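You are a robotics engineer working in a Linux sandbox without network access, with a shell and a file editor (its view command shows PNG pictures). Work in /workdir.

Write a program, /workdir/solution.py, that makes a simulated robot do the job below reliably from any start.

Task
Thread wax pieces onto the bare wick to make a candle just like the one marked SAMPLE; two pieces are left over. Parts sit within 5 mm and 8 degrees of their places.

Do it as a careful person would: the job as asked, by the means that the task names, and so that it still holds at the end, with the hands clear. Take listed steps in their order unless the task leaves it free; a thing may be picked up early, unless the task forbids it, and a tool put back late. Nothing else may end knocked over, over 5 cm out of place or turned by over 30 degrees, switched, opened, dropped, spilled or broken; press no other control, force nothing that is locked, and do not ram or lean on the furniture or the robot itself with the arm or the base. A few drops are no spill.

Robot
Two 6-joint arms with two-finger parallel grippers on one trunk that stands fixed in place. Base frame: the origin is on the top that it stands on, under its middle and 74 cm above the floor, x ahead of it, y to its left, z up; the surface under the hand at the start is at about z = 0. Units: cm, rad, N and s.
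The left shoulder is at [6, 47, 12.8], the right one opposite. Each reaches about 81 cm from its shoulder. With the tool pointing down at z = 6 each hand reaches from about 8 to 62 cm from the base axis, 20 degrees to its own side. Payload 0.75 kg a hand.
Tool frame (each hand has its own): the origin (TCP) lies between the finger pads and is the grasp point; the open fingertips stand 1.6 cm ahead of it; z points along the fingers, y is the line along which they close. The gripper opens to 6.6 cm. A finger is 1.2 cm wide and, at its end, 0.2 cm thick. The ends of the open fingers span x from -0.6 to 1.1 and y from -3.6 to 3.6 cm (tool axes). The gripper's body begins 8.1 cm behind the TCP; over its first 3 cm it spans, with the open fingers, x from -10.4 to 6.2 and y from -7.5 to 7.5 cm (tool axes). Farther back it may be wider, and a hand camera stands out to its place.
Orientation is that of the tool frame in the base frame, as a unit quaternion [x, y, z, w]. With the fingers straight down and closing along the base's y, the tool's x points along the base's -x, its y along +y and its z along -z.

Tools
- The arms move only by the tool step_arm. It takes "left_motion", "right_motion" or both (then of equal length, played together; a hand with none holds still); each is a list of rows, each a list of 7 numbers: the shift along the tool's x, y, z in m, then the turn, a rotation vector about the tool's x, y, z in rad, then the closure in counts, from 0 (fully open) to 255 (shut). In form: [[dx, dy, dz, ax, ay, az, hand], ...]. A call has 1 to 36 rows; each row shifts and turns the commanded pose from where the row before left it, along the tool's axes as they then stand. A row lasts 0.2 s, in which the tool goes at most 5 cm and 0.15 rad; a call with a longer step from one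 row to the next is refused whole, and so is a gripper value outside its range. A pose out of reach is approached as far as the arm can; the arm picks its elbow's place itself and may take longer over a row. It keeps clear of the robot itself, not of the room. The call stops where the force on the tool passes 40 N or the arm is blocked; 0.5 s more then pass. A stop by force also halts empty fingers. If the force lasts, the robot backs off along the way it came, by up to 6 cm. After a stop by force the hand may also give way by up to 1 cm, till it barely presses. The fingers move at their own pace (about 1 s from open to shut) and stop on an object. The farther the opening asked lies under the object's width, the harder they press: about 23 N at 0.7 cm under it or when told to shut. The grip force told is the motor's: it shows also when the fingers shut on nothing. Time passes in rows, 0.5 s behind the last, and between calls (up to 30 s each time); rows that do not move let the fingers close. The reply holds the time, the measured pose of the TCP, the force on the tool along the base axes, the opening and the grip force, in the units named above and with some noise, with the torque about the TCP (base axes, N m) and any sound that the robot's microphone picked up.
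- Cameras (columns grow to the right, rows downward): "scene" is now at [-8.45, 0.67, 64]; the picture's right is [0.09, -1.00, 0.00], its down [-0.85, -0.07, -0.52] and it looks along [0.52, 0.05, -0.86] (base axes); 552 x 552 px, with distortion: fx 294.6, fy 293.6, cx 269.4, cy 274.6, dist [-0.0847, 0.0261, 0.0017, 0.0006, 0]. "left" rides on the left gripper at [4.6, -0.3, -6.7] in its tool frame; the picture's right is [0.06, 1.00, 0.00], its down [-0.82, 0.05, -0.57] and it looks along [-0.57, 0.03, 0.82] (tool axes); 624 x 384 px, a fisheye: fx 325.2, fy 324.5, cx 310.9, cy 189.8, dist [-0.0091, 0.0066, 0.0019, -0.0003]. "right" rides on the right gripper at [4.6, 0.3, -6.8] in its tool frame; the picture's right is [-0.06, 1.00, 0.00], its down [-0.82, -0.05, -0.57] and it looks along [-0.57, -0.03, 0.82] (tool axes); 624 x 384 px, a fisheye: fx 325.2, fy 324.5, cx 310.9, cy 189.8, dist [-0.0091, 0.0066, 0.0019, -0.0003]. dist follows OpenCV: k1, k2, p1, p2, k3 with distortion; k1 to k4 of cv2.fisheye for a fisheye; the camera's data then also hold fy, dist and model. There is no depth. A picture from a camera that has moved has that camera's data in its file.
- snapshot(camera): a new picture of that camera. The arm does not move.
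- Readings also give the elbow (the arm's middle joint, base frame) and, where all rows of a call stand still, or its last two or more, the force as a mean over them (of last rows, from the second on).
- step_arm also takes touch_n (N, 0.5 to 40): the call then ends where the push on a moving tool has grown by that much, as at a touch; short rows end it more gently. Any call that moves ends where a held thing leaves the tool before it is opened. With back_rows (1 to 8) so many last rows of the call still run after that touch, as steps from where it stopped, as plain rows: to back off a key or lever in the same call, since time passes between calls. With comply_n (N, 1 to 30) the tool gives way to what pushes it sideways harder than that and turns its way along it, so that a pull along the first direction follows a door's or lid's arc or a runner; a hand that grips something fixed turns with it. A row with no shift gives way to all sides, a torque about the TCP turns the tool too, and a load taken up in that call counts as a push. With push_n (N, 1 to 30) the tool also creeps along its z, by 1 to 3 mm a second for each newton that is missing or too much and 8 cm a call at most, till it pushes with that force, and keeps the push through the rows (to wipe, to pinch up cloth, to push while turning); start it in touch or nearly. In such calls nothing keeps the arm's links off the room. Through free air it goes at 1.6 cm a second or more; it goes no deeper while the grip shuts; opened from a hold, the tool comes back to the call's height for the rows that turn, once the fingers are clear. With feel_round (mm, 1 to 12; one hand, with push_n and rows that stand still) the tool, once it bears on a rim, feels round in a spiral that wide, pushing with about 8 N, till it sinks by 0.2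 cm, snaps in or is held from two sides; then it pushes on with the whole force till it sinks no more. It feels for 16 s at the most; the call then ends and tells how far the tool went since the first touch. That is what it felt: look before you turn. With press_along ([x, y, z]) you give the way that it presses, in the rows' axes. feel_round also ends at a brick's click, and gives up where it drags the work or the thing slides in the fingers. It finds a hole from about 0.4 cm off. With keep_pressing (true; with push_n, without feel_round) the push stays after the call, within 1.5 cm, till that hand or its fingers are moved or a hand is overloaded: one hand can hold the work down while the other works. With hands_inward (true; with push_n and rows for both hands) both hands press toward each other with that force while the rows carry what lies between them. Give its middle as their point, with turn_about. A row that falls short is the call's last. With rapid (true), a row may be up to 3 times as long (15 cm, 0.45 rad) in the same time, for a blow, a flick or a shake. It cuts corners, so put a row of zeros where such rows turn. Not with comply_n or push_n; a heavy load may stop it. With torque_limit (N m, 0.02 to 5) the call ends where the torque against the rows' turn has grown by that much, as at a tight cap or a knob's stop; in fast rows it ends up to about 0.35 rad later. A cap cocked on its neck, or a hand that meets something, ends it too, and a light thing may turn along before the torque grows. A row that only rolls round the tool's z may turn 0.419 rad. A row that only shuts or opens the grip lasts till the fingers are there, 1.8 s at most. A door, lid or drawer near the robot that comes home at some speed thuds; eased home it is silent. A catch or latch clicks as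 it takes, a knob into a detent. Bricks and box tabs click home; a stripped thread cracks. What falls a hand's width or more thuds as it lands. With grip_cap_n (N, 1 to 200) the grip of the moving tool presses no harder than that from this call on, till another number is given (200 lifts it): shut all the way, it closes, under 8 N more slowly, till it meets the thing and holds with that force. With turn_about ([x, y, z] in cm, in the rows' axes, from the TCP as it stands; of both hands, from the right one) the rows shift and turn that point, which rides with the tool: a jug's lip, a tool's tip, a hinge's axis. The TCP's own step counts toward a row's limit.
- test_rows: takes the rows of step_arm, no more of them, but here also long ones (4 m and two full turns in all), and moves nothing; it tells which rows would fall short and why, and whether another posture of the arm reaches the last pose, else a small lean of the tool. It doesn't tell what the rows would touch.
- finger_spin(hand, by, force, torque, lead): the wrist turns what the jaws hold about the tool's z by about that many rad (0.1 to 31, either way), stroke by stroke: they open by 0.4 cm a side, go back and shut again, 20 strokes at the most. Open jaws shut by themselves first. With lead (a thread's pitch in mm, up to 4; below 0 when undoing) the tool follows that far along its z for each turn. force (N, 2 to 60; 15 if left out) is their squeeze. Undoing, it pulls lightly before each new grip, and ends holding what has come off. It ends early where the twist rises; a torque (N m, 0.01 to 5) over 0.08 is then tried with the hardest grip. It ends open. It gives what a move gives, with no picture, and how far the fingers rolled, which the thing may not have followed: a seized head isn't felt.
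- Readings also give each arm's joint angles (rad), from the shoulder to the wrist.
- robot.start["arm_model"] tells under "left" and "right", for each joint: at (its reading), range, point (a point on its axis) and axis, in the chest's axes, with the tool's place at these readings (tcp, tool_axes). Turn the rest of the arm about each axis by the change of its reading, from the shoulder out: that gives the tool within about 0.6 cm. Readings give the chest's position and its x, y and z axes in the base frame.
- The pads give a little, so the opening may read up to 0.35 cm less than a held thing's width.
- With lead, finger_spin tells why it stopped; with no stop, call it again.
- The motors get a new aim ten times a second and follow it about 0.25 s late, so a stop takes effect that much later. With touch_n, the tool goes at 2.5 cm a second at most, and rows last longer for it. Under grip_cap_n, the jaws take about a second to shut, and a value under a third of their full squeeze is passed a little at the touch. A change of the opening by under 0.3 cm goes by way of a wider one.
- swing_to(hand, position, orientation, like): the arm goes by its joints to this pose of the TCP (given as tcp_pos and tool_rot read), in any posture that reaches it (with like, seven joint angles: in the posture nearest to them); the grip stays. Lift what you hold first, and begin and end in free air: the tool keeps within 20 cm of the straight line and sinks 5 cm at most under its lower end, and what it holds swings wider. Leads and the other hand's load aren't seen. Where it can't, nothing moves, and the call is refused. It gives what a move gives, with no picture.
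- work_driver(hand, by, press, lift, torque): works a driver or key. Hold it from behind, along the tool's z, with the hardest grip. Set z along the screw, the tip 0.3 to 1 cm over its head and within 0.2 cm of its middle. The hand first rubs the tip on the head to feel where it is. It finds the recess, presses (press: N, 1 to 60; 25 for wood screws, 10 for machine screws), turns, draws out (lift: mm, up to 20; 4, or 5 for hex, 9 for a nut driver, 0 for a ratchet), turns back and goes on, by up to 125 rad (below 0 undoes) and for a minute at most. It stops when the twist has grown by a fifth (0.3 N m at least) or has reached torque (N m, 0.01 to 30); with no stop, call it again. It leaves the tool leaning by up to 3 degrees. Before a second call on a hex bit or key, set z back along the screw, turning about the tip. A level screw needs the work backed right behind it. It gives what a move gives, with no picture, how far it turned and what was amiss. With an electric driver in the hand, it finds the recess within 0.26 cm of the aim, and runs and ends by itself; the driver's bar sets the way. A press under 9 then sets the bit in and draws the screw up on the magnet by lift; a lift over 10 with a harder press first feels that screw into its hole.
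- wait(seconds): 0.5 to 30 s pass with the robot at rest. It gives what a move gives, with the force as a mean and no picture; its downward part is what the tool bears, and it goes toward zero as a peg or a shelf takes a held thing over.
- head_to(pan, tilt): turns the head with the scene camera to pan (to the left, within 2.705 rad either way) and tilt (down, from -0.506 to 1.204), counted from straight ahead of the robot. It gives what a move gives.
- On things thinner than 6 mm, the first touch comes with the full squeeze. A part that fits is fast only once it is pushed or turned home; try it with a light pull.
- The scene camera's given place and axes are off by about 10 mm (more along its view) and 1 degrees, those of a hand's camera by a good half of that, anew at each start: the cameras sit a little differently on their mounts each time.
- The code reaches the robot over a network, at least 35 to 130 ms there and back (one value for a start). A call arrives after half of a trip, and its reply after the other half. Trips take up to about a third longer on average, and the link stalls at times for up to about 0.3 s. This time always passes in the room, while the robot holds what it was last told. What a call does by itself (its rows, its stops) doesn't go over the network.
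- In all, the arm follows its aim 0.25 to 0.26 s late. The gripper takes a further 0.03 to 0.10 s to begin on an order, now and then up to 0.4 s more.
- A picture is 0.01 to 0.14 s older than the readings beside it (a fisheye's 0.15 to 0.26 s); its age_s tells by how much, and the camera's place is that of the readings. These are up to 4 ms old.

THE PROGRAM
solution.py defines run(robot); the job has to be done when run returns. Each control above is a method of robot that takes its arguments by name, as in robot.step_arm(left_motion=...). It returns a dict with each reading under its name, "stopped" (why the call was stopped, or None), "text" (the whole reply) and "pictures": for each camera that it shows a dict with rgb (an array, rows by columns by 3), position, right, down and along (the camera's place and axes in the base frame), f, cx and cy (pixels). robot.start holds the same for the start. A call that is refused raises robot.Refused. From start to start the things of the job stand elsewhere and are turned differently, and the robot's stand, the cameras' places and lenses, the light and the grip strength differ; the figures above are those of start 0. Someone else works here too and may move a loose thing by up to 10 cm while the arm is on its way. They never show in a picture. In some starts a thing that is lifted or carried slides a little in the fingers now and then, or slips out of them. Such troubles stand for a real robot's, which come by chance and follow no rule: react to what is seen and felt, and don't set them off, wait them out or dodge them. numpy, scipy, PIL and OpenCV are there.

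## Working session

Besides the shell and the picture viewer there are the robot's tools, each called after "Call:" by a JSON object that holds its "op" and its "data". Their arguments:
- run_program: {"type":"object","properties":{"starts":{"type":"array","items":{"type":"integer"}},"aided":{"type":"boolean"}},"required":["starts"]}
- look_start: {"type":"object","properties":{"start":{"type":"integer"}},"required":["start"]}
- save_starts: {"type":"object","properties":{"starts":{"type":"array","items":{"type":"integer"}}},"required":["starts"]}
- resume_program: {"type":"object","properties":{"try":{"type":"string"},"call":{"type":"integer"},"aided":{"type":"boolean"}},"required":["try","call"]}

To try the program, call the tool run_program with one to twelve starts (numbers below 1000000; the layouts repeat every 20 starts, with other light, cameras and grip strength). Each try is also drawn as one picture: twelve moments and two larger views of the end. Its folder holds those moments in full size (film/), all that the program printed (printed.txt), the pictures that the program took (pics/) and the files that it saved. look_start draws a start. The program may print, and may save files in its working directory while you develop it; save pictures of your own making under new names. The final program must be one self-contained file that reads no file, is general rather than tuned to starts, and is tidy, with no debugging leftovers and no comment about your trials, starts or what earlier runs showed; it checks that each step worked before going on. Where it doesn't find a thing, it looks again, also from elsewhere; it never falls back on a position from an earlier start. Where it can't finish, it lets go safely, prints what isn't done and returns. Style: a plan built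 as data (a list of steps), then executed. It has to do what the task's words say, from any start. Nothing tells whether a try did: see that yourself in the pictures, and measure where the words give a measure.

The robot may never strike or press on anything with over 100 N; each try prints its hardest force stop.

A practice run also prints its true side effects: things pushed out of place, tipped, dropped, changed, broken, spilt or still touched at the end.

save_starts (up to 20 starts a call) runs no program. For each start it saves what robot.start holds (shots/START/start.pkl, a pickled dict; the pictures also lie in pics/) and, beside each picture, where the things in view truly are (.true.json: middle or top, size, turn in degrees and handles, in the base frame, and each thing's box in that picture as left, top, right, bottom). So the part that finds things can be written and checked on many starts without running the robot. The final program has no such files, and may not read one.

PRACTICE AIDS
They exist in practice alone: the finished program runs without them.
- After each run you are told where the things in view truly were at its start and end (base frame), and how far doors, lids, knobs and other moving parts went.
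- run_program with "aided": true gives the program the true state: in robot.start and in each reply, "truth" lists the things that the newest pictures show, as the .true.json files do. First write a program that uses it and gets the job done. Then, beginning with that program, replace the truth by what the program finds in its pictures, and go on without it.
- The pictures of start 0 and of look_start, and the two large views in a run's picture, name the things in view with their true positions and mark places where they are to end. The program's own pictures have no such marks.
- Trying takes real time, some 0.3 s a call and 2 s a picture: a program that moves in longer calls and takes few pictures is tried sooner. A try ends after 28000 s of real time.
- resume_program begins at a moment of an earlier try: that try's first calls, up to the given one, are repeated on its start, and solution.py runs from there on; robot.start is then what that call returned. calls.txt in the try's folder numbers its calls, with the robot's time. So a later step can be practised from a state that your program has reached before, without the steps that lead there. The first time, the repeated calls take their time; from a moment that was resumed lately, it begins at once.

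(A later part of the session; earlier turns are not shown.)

View /workdir/v/m0.png

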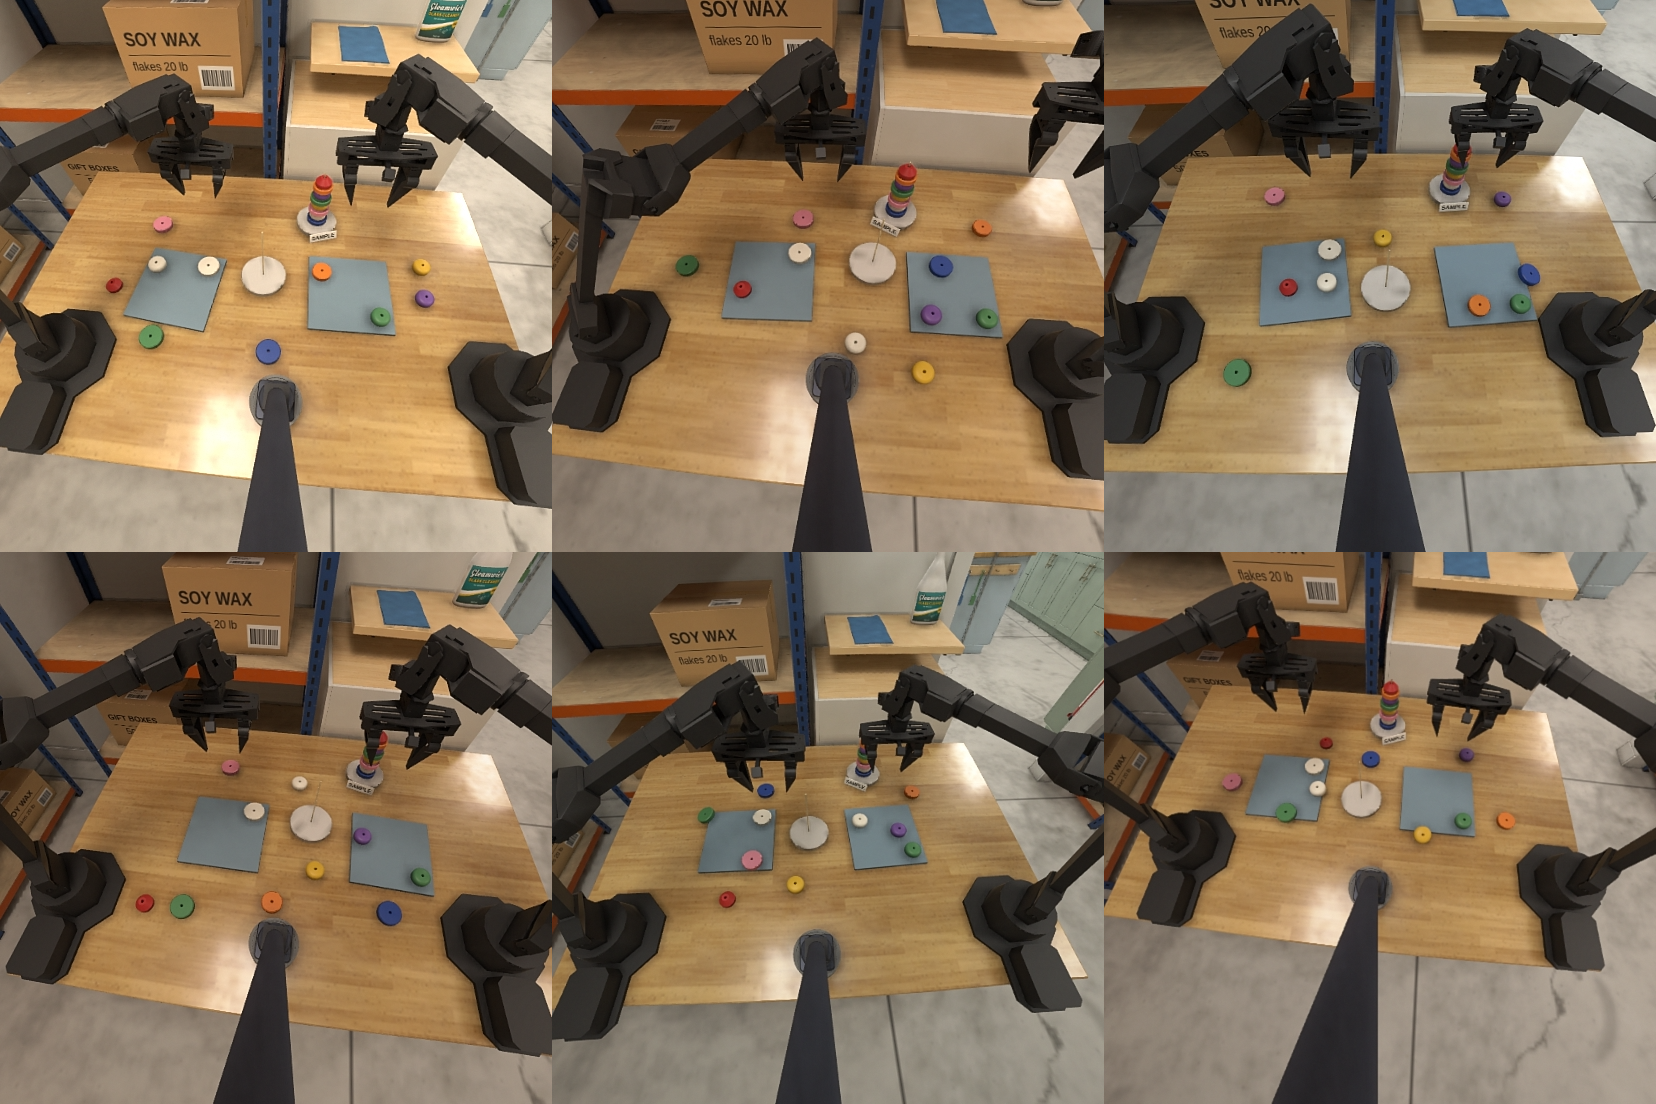

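View /workdir/v/samples0.png

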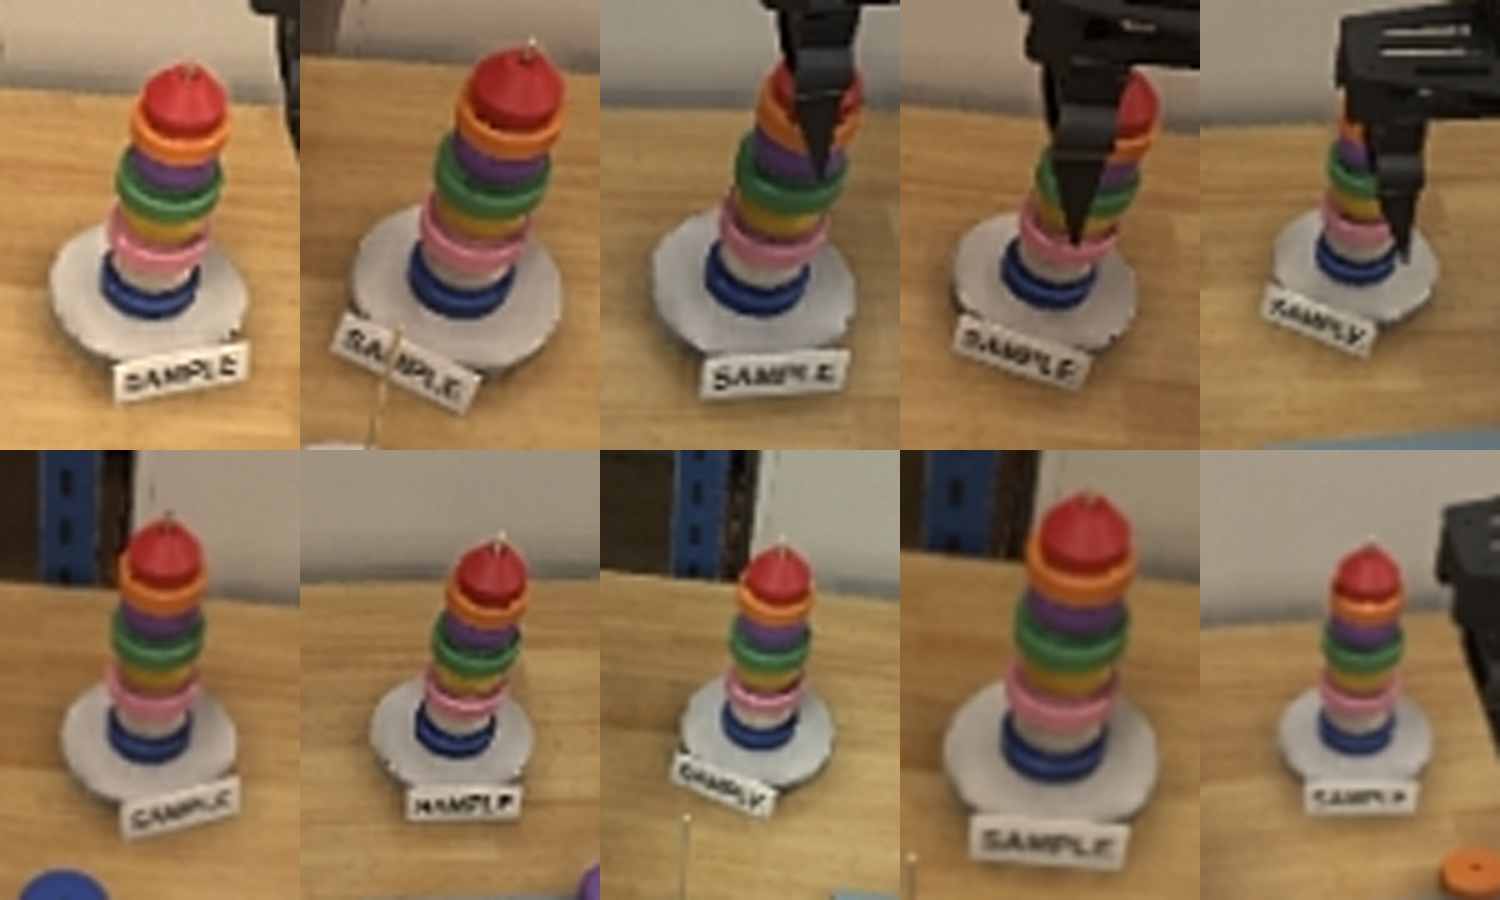

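View /workdir/v/samples1.png

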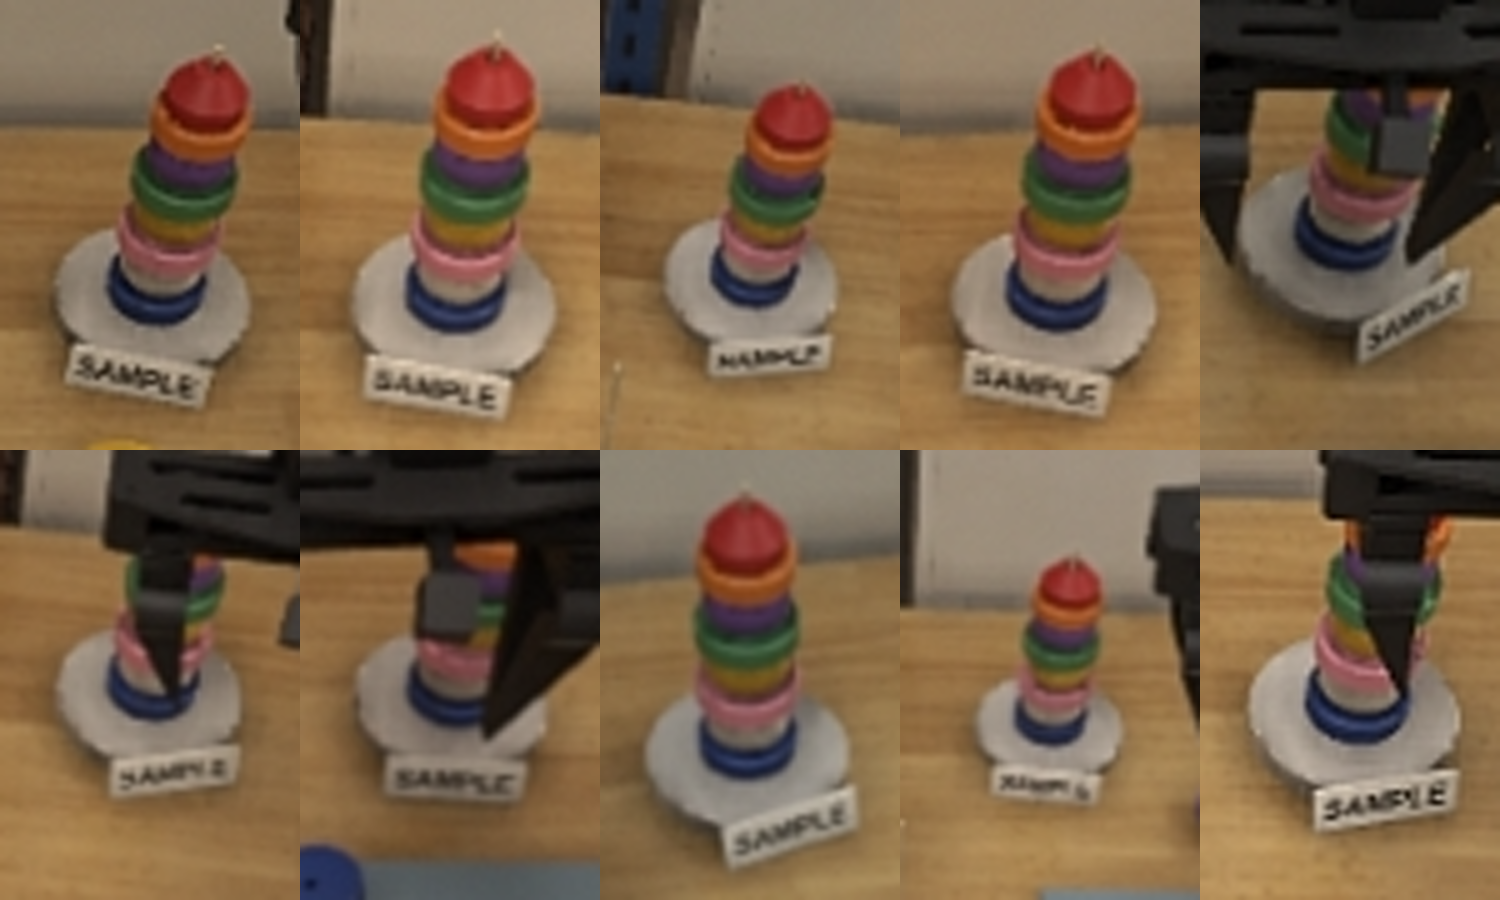

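View /workdir/v/m12.png

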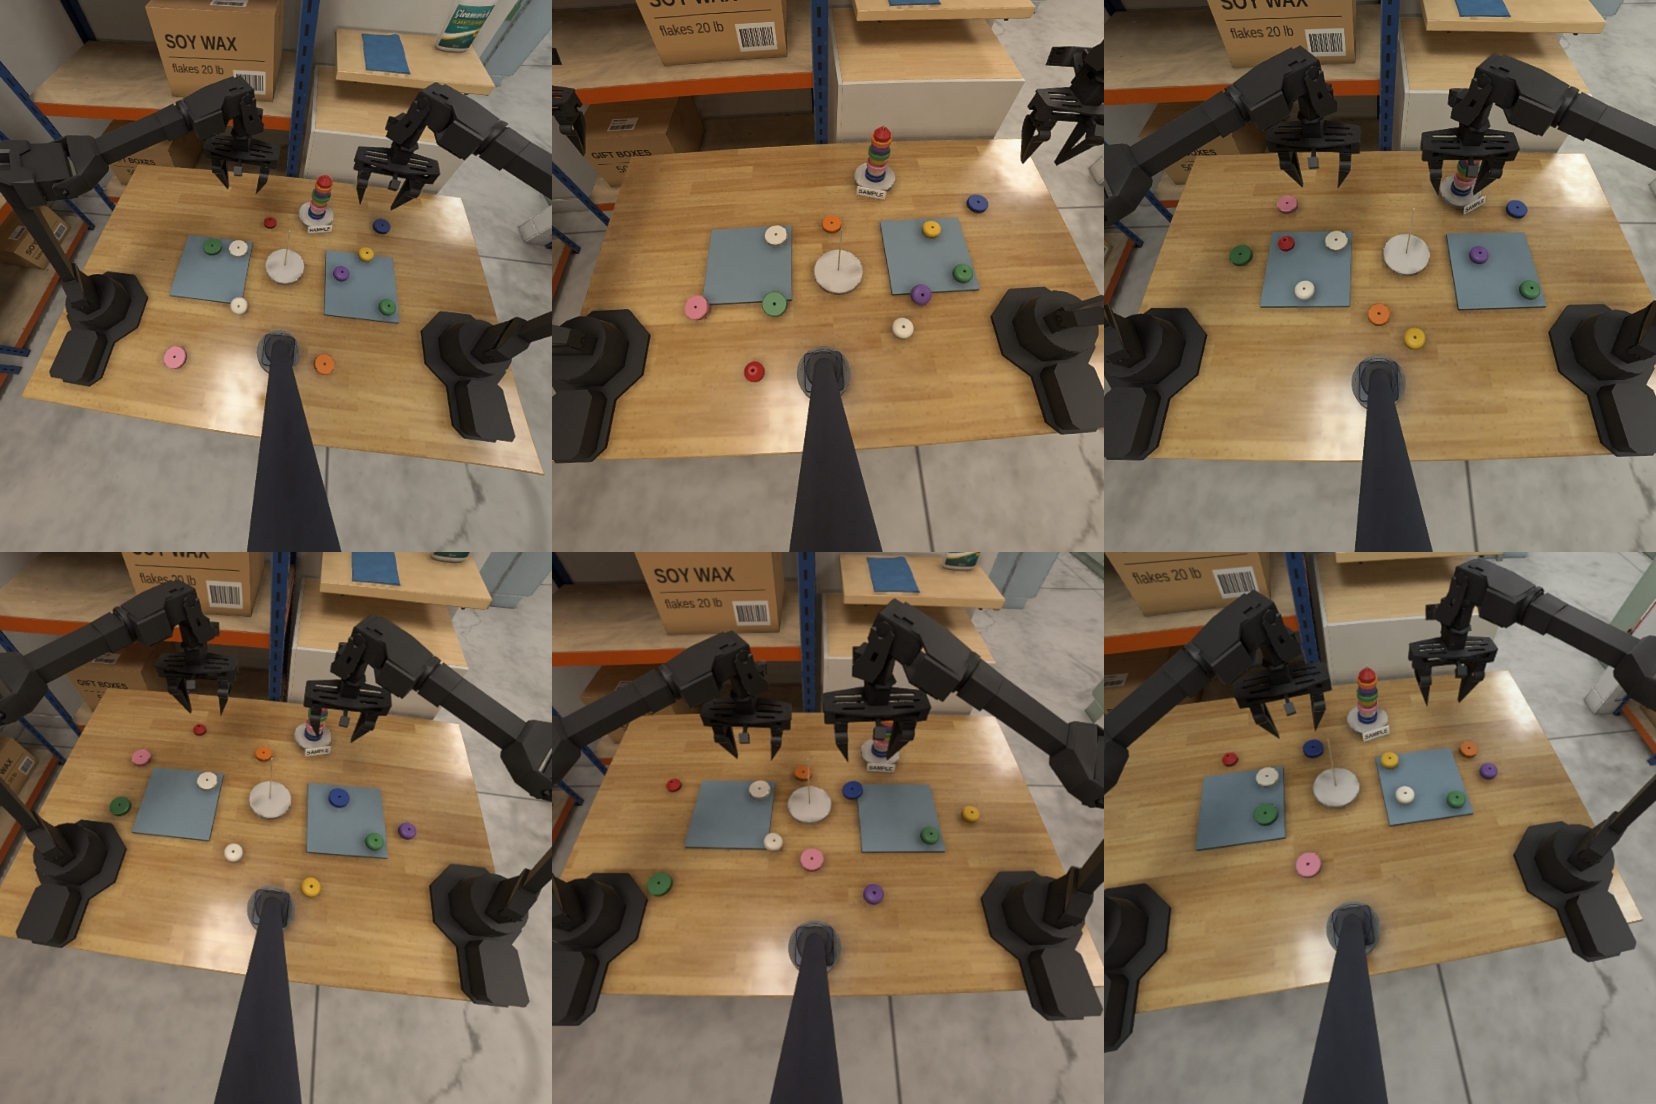

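```bash
cd /workdir; python3 -c "
import json,pickle,cv2,numpy as np
L=[]
for i in [0,1,2,5,9,16]:
    s=pickle.load(open(f'shots/{i}/start.pkl','rb'))
    L.append(np.hstack([s['pictures'][c]['rgb'][:,:,::-1] for c in ['left','right']]))
cv2.imwrite('v/h.png',np.vstack(L[:4]))
import matplotlib
" ; python3 -c "
import json,numpy as np
P=[]
for i in range(20):
    t=json.load(open(f'/workdir/shots/{i}/pics/000_scene.true.json'))['things']
    d={o['name']:o for o in t}
    D=np.array(d['wick dish']['centre'][:2]);S=np.array(d['sample candle']['centre'][:2])
    pcs=[o for o in t if o['name'].split()[1]=='wax']
    s=''
    for o in pcs:
        p=np.array(o['centre'][:2])
        nn=min(np.linalg.norm(p-np.array(q['centre'][:2])) for q in pcs if q is not o)
        s+=' %s%s(%.0f,%.0f|%.0f,%.0f,%.0f)'%(o['name'][:2],o['name'].split()[2][0],p[0],p[1],nn,np.linalg.norm(p-D),np.linalg.norm(p-S))
    print(i,s)
"; pip list 2>/dev/null | head -50; which gcc g++ cc
```

```text
0  bld(10,2|24,19,39) whb(30,32|12,27,44) pid(44,35|14,33,43) yeb(35,-35|9,41,30) grd(11,29|18,30,52) pub(26,-34|9,39,34) ord(31,-9|17,14,17) rec(24,42|12,37,56) whd(30,19|13,14,32) grb(20,-22|13,29,31)
1  bld(28,-24|13,16,19) whb(8,-4|15,20,36) pid(40,10|11,21,24) yeb(3,-18|12,27,40) grd(24,37|16,44,54) pub(15,-20|12,18,29) ord(40,-36|18,31,23) rec(18,22|16,31,43) whd(28,10|11,17,27) grb(15,-32|12,28,34)
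2  bld(21,-37|8,34,30) whb(19,10|9,13,41) pid(45,26|24,39,47) yeb(31,-3|13,13,24) grd(-0,27|20,36,67) pub(43,-35|23,41,14) ord(13,-23|9,21,33) rec(18,19|9,22,48) whd(27,10|9,16,36) grb(13,-32|8,30,35)
3  bld(10,-25|12,28,40) whb(44,-2|16,13,20) pid(48,18|18,30,40) yeb(18,-8|13,13,35) grd(6,21|9,37,61) pub(28,-19|16,13,22) ord(9,2|13,23,46) rec(5,30|9,44,68) whd(32,9|16,15,35) grb(19,-33|12,29,33)
4  bld(49,15|11,22,32) whb(35,-14|11,15,20) pid(24,16|12,17,45) yeb(17,5|14,16,44) grd(40,32|18,32,51) pub(31,-24|7,25,24) ord(46,-32|17,36,17) rec(14,22|12,28,57) grb(25,-27|7,29,31) whd(38,15|11,15,36)
5  bld(38,4|15,14,14) whb(26,17|8,12,31) pid(26,43|20,38,50) yeb(15,-12|12,19,38) grd(18,24|11,20,41) pub(43,-25|23,35,26) ord(22,-35|12,40,45) rec(43,18|10,23,20) whd(33,20|8,17,27) grb(20,-22|12,28,38)
6  bld(36,8|11,16,28) whb(9,5|8,15,42) pid(30,30|16,31,51) yeb(26,-37|11,37,26) grd(4,26|22,32,60) pub(31,-27|11,28,16) ord(7,-14|13,22,37) rec(12,-3|8,11,36) grb(15,-27|15,29,30) whd(28,15|11,15,37)
7  bld(11,-6|18,19,39) whb(9,26|14,28,47) pid(37,31|11,29,33) yeb(36,-15|10,20,20) grd(24,35|13,31,43) pub(28,-24|8,27,32) ord(44,-20|10,29,21) rec(12,12|14,18,39) whd(34,20|11,18,25) grb(20,-22|8,27,37)
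8  bld(18,16|11,16,36) whb(5,28|10,34,53) pid(15,29|10,28,46) yeb(32,-5|18,10,19) grd(29,42|19,37,47) pub(26,-27|8,31,35) ord(17,5|11,12,34) rec(42,12|12,16,15) whd(33,20|12,16,26) grb(18,-24|8,30,39)
9  bld(28,14|10,16,40) whb(15,29|11,34,60) pid(48,16|10,25,32) yeb(36,-25|8,24,22) grd(7,20|11,31,60) pub(27,-37|10,36,36) ord(43,-21|8,23,14) rec(15,1|19,15,44) whd(38,15|10,18,35) grb(25,-27|10,26,33)
10  bld(32,-6|9,14,23) whb(35,24|14,32,45) pid(10,18|21,23,55) yeb(38,-16|12,24,12) grd(23,35|16,38,60) pub(10,-23|13,22,40) ord(31,-43|16,42,31) rec(40,-4|9,23,18) whd(35,10|14,21,33) grb(21,-31|13,29,32)
11  bld(14,6|12,14,38) whb(41,18|8,20,25) pid(30,33|11,29,43) yeb(30,-27|11,31,30) grd(18,34|11,31,51) pub(19,-15|7,21,33) ord(7,-12|12,25,43) rec(11,18|12,21,45) grb(20,-22|7,27,35) whd(33,18|8,15,28)
12  bld(43,-29|14,35,21) whb(11,11|18,17,38) pid(-4,25|20,37,58) yeb(31,-22|10,24,20) grd(28,22|8,22,34) pub(24,-15|10,16,22) ord(-1,-11|23,28,45) rec(39,7|14,16,15) whd(28,15|8,14,27) grb(15,-27|15,30,35)
13  bld(41,-42|17,42,28) whb(9,-17|9,19,42) pid(16,27|17,32,56) yeb(32,-28|13,25,21) grd(15,10|14,16,44) pub(16,-22|9,19,35) ord(36,-4|24,13,19) rec(2,14|14,28,57) grb(20,-32|11,28,34)
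14  bld(43,-37|20,33,15) whb(20,16|14,25,48) pid(45,23|13,34,46) yeb(9,-8|9,20,43) grd(30,33|11,40,59) pub(29,-24|14,17,20) ord(14,-0|9,16,41) rec(33,22|11,29,48) whd(33,10|12,17,36) grb(19,-34|14,29,31)
15  bld(31,-14|14,18,22) whb(12,10|20,17,42) pid(37,42|16,39,50) yeb(6,-8|19,25,45) grd(21,42|16,39,57) pub(24,-32|10,36,37) ord(43,7|18,16,16) rec(50,28|19,33,34) whd(31,21|18,17,34) grb(19,-23|10,28,36)
16  bld(39,-10|14,12,16) whb(24,10|10,14,40) pid(20,1|10,15,38) yeb(32,-40|14,41,29) grd(14,35|27,39,66) pub(11,-13|16,27,41) ord(45,3|13,11,23) rec(42,38|24,38,58) whd(39,14|13,14,35) grb(25,-27|14,30,28)
17  bld(47,4|14,14,17) whb(28,-16|11,16,26) pid(15,8|16,20,43) yeb(39,-14|11,15,16) grd(28,16|10,17,38) pub(32,-38|8,38,35) ord(40,-36|8,36,28) rec(47,26|13,30,38) whd(39,16|10,17,31) grb(25,-27|12,28,33)
18  bld(30,-40|14,39,38) whb(15,-2|13,18,42) pid(27,37|22,39,58) yeb(16,-15|13,22,40) grd(48,28|17,33,42) pub(49,-25|24,28,14) ord(46,2|15,14,18) rec(20,16|18,22,46) whd(38,15|15,17,32) grb(25,-27|14,27,34)
19  bld(25,-37|12,39,33) whb(1,30|23,35,63) pid(43,11|8,22,25) yeb(25,-20|9,22,24) grd(42,4|8,18,18) pub(46,-25|21,35,12) ord(10,-7|17,16,38) rec(13,10|17,13,42) whd(33,15|11,16,31) grb(19,-27|9,29,32)Traceback (most recent call last):
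  File "<string>", line 8, in <module>
    import matplotlib
ModuleNotFoundError: No module named 'matplotlib'
which: no gcc in (/usr/local/sbin:/usr/local/bin:/usr/sbin:/usr/bin:/sbin:/bin)
which: no g++ in (/usr/local/sbin:/usr/local/bin:/usr/sbin:/usr/bin:/sbin:/bin)
which: no cc in (/usr/local/sbin:/usr/local/bin:/usr/sbin:/usr/bin:/sbin:/bin)
```

View /workdir/v/h.png

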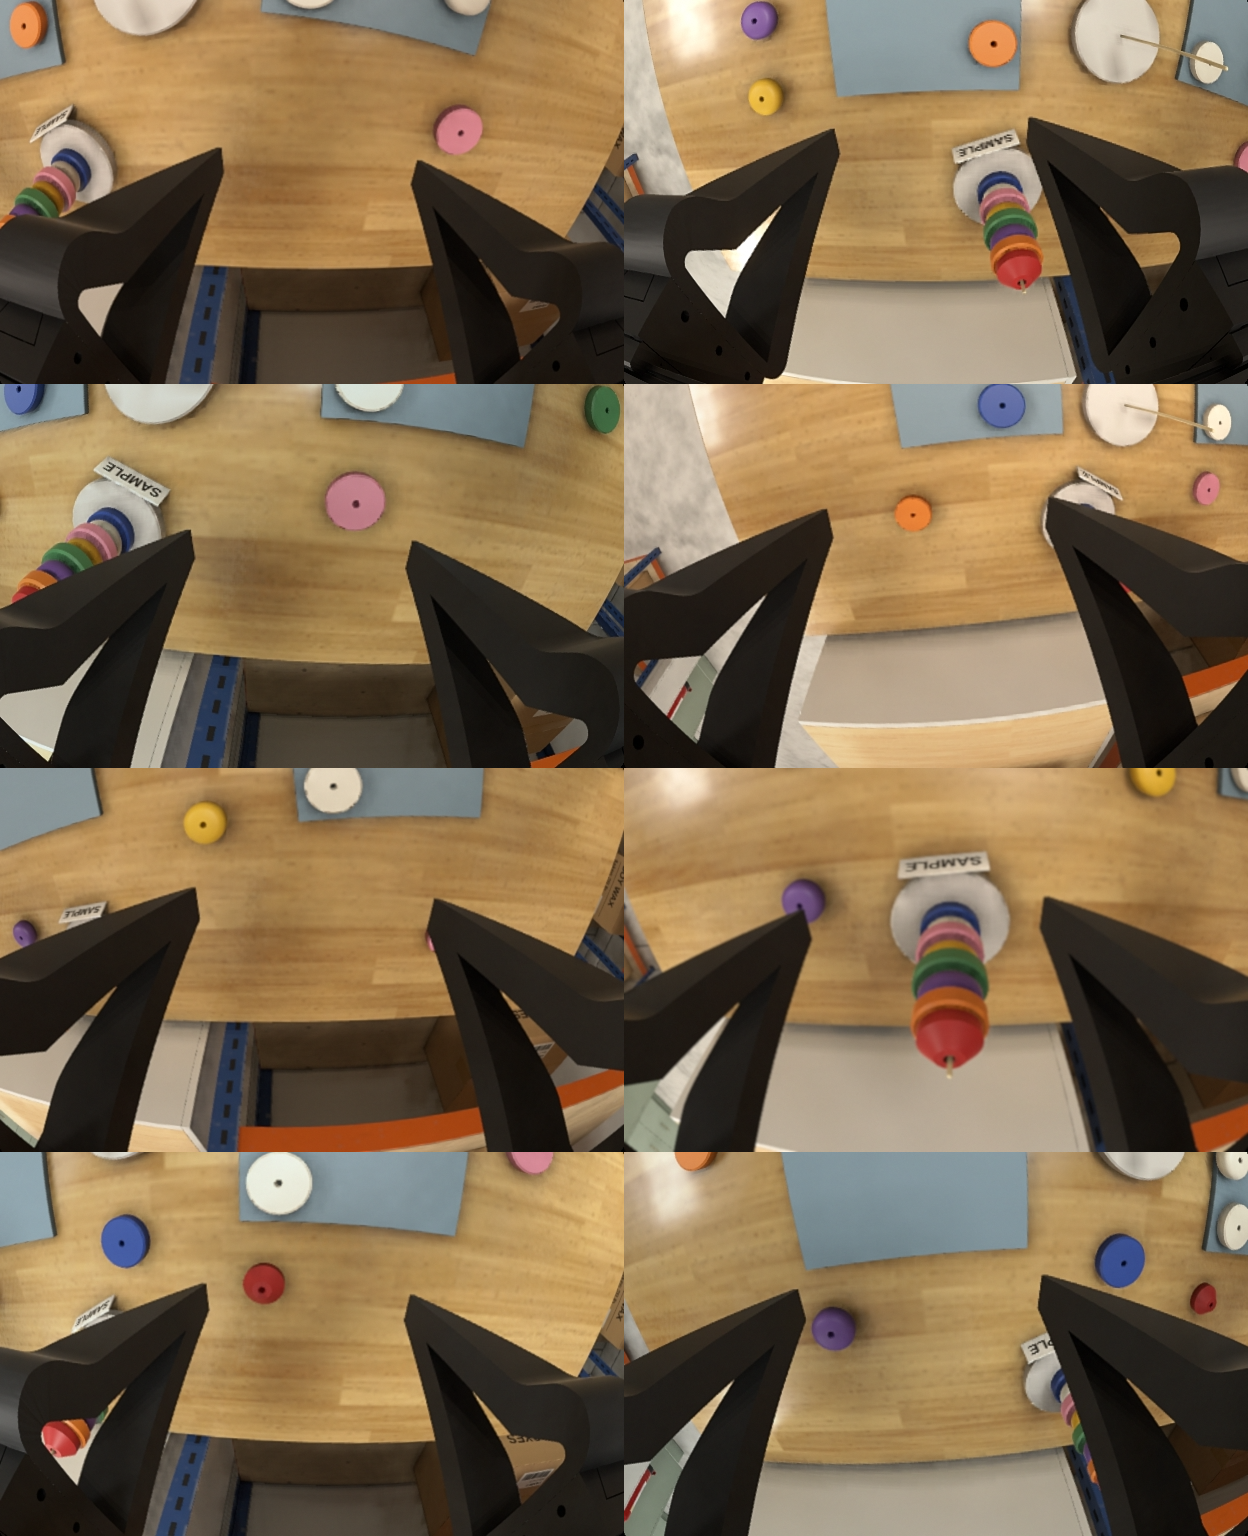

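```bash
mkdir -p /workdir/dev; cd /workdir; cat > dev/base0.py <<'EOF'
import pickle
import numpy as np
import cv2
from scipy.spatial.transform import Rotation as Rot

def down(yaw, tilt=0.0):
    """tool pointing down; yaw about z; tilt about tool y (positive lifts the camera side)"""
    R = Rot.from_euler('z', yaw).as_matrix() @ np.diag([-1.0, 1.0, -1.0])
    return R @ Rot.from_euler('y', tilt).as_matrix()

class Arm:
    def __init__(s, robot, side, log):
        s.robot, s.side, s.log = robot, side, log
        s.read(robot.start)
        s.cp, s.cR = s.p.copy(), s.R.copy()
        s.grip = 0
    def read(s, r):
        s.r = r
        s.p = np.array(r[s.side + '_tcp_pos'], float)
        s.R = Rot.from_quat(r[s.side + '_tool_rot']).as_matrix()
    def rows(s, p, R, step=3.0, turn=0.12, n=None):
        rv = Rot.from_matrix(s.cR.T @ R).as_rotvec()
        d = np.array(p, float) - s.cp
        n = n or max(1, int(np.ceil(np.linalg.norm(d) / step)), int(np.ceil(np.linalg.norm(rv) / turn)))
        out = []
        Rk = s.cR.copy()
        for k in range(n):
            out.append([*(Rk.T @ d / n / 100), *(rv / n), s.grip])
            Rk = Rk @ Rot.from_rotvec(rv / n).as_matrix()
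        return [[float(v) for v in r] for r in out]
    def go(s, p, R=None, step=3.0, turn=0.12, n=None, hold=0, tag='', **kw):
        R = s.cR if R is None else R
        rows = s.rows(p, R, step, turn, n) + [[0, 0, 0, 0, 0, 0, s.grip]] * hold
        for k in range(0, len(rows), 36):
            r = s.robot.step_arm(**{s.side + '_motion': rows[k:k + 36]}, **kw)
        s.cp, s.cR = np.array(p, float), R.copy()
        s.read(r)
        s.log.append((tag, s.side, s.cp.copy(), s.cR.copy(), r))
        e = Rot.from_matrix(s.R @ s.cR.T).as_rotvec()
        print(tag, s.side, 't %.1f' % r['clock'], 'cmd', s.cp.round(2), 'err', (s.p - s.cp).round(2), np.degrees(e).round(1), 'F', r[s.side + '_wrist_force'], 'w', r[s.side + '_width'], 'q', r[s.side + '_joint angles'], r['stopped'], list(r.get('pictures', {})))
        return r
    def snap(s, cam=None, tag=''):
        r = s.robot.snapshot(camera=cam or s.side)
        s.log.append(('snap ' + tag, cam or s.side, s.cp.copy(), s.cR.copy(), r))
        return r
EOF
cat > dev/e1.py <<'EOF'
def run(robot):
    log = []
    L, R = Arm(robot, 'left', log), Arm(robot, 'right', log)
    try:
        r = R.go(R.cp, tag='zero'); print(r['text']); print(r.keys())
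        R.go(R.cp, tag='zero')
        R.go([30, -14, 26], down(np.radians(90)), tag='pose')
        R.go(R.cp, tag='zero')
        R.go(R.cp, hold=4, tag='zero')
        for ax in range(3):
            for sg in (1, -1):
                for k in range(6):
                    d = np.zeros(3); d[ax] = sg * 0.15
                    R.go(R.cp + d, tag='s%d%+d' % (ax, sg))
        r = R.snap(); print(r['text']); print(r.keys())
        R.go([30, -10, 24], down(0), tag='pose')
        L.go([34, 19, 29], down(np.radians(-90), np.radians(-45)), tag='look')
        L.snap()
        L.go([30, 14, 28], down(np.radians(-90), np.radians(-45)), tag='look')
        L.snap()
        R.go([30, -10, 24], down(np.radians(90)), tag='pose')
        L.snap()
        L.go([29.4, 11, 19], down(np.radians(-90), np.radians(-20)), tag='wick')
        L.snap()
        L.snap('scene')
        R.go([31.3, -9.1, 12], down(np.radians(90)), tag='piece')
        R.snap()
        R.go([31.3, -9.1, 6], down(np.radians(90)), tag='piece')
        R.snap()
    finally:
        pickle.dump(log, open('log.pkl', 'wb'))
EOF
cat dev/base0.py dev/e1.py > solution.py
```

```text
(no output)
```

Call:
{"op": "run_program", "data": {"starts": [0], "aided": true}}

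```text
start 0: the program ran to its end; ended at 51 s after 56 calls; force stops 0; side effects: none; picture: runs/002_start0/film.png
truly, at the start (base frame, cm): wick dish middle [29.4, 5.2, 8.9], turned -70.0 degrees; blue wax disc middle [10.4, 2.3, 0.8], turned 93.0 degrees; white wax bead middle [29.8, 32.2, 2.0], turned -168.0 degrees; pink wax disc middle [43.9, 35.1, 0.8], turned -52.0 degrees; yellow wax bead middle [35.3, -34.9, 1.1], turned 77.0 degrees; green wax disc middle [11.4, 28.7, 0.8], turned 158.0 degrees; purple wax bead middle [26.2, -34.1, 1.1], turned -161.0 degrees; orange wax disc middle [31.3, -9.1, 1.7], turned 10.0 degrees; red wax cone middle [23.6, 42.1, 1.1], turned 152.0 degrees; white wax disc middle [30.5, 19.0, 1.7], turned -96.0 degrees; wax board middle [24.8, 26.1, 0.5], turned -96.0 degrees; colour board middle [26.5, -16.0, 0.5], turned -90.0 degrees; sample candle middle [48.0, -8.0, 8.9], turned -72.0 degrees; green wax bead middle [20.1, -22.4, 2.0], turned -90.0 degrees
truly, at the end (base frame, cm): wick dish middle [29.4, 5.2, 8.9], turned -70.0 degrees; blue wax disc middle [10.4, 2.3, 0.8], turned 93.0 degrees; white wax bead middle [29.8, 32.2, 2.0], turned -168.0 degrees; pink wax disc middle [43.9, 35.1, 0.8], turned -52.0 degrees; yellow wax bead middle [35.3, -34.9, 1.1], turned 77.0 degrees; green wax disc middle [11.4, 28.7, 0.8], turned 158.0 degrees; purple wax bead middle [26.2, -34.1, 1.1], turned -161.0 degrees; orange wax disc middle [31.3, -9.1, 1.7], turned 10.0 degrees; red wax cone middle [23.6, 42.1, 1.1], turned 152.0 degrees; colour board middle [26.5, -16.0, 0.5], turned -90.0 degrees; sample candle middle [48.0, -8.0, 8.9], turned -72.0 degrees; green wax bead middle [20.1, -22.4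, 2.0], turned -90.0 degrees; white wax disc middle [30.5, 19.0, 1.7], turned -96.0 degrees; wax board middle [24.8, 26.1, 0.5], turned -96.0 degrees
.11  0.05 -0.62] [-0.6  0.7 -0.3] F [-2.5, -1.7, -4.6] w 6.58 q [0.942, 0.19, 0.0, 1.215, 0.003, 1.754, -0.623] None []
s2+1 right t 30.1 cmd [ 30.  -14.   26.9] err [-0.1   0.05 -0.45] [-0.4  0.6 -0.3] F [-2.8, -3.2, -5.5] w 6.58 q [0.942, 0.188, 0.0, 1.206, 0.003, 1.759, -0.623] None []
s2-1 right t 30.8 cmd [ 30.   -14.    26.75] err [-0.08  0.08 -0.29] [-0.3  0.5 -0.3] F [2.3, 3.4, 1.3] w 6.58 q [0.942, 0.188, 0.0, 1.204, 0.003, 1.758, -0.623] None []
s2-1 right t 31.6 cmd [ 30.  -14.   26.6] err [-0.04  0.13 -0.16] [-0.2  0.4 -0.3] F [3.6, 5.7, 2.1] w 6.58 q [0.942, 0.188, 0.0, 1.204, 0.003, 1.754, -0.623] None []
s2-1 right t 32.4 cmd [ 30.   -14.    26.45] err [ 0.    0.18 -0.16] [-0.1  0.2 -0.3] F [4.7, 7.2, 4.6] w 6.58 q [0.942, 0.188, 0.0, 1.211, 0.003, 1.747, -0.623] None []
s2-1 right t 33.1 cmd [ 30.  -14.   26.3] err [ 0.01  0.18 -0.25] [-0.1  0.2 -0.3] F [6.7, 7.7, 4.4] w 6.58 q [0.942, 0.188, 0.0, 1.22, 0.003, 1.738, -0.623] None []
s2-1 right t 33.9 cmd [ 30.   -14.    26.15] err [-0.01  0.18 -0.34] [-0.3  0.5 -0.3] F [5.5, 8.2, 3.7] w 6.58 q [0.942, 0.188, 0.0, 1.227, 0.003, 1.735, -0.623] None []
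s2-1 right t 34.6 cmd [ 30. -14.  26.] err [ 0.02  0.18 -0.32] [-0.3  0.5 -0.3] F [5.4, 8.3, 4.9] w 6.58 q [0.942, 0.188, 0.0, 1.232, 0.003, 1.73, -0.623] None []
taken
dict_keys(['stopped', 'text', 'taken', 'truth', 'pictures'])
pose right t 38.3 cmd [ 30. -10.  24.] err [ 0.11 -0.31  0.16] [ 0.  -0.1  0. ] F [-5.6, -9.0, -4.9] w 6.58 q [0.99, 0.286, 0.0, 1.143, 0.0, 1.71, 0.99] None []
look left t 41.8 cmd [34. 19. 29.] err [-0.08  0.08 -0.02] [-0.2 -0.2  0.2] F [1.8, -2.1, 1.7] w 6.6 q [0.459, -0.161, 0.0, 1.742, 0.731, 1.241, -1.239] None []
look left t 43.0 cmd [30. 14. 28.] err [ 0.1   0.07 -0.18] [-0.  -0.2 -0.3] F [6.2, -4.0, 2.0] w 6.6 q [0.661, -0.175, 0.0, 1.794, 0.682, 1.086, -1.105] None []
pose right t 46.7 cmd [ 30. -10.  24.] err [ 0.09 -0.1   0.15] [ 0.2 -0.1 -0.6] F [-2.0, -2.4, -2.5] w 6.58 q [0.991, 0.291, 0.0, 1.136, 0.0, 1.712, -0.569] None []
wick left t 48.1 cmd [29.4 11.  19. ] err [ 0.08  0.28 -0.01] [-0.2 -0.2 -0.1] F [-3.7, 6.3, -4.1] w 6.6 q [0.888, 0.052, 0.0, 1.676, 0.239, 1.147, -0.756] None []
piece right t 49.8 cmd [31.3 -9.1 12. ] err [-0.28  0.21  0.59] [ 0.4 -0.2  0. ] F [0.9, 0.6, 2.9] w 6.58 q [0.99, 0.358, 0.0, 1.422, 0.0, 1.354, -0.581] None []
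piece right t 50.8 cmd [31.3 -9.1  6. ] err [-0.16  0.24  0.63] [ 0.5 -0.3 -0.2] F [0.3, 0.8, 3.1] w 6.58 q [0.988, 0.419, 0.0, 1.534, 0.0, 1.178, -0.583] None []
```

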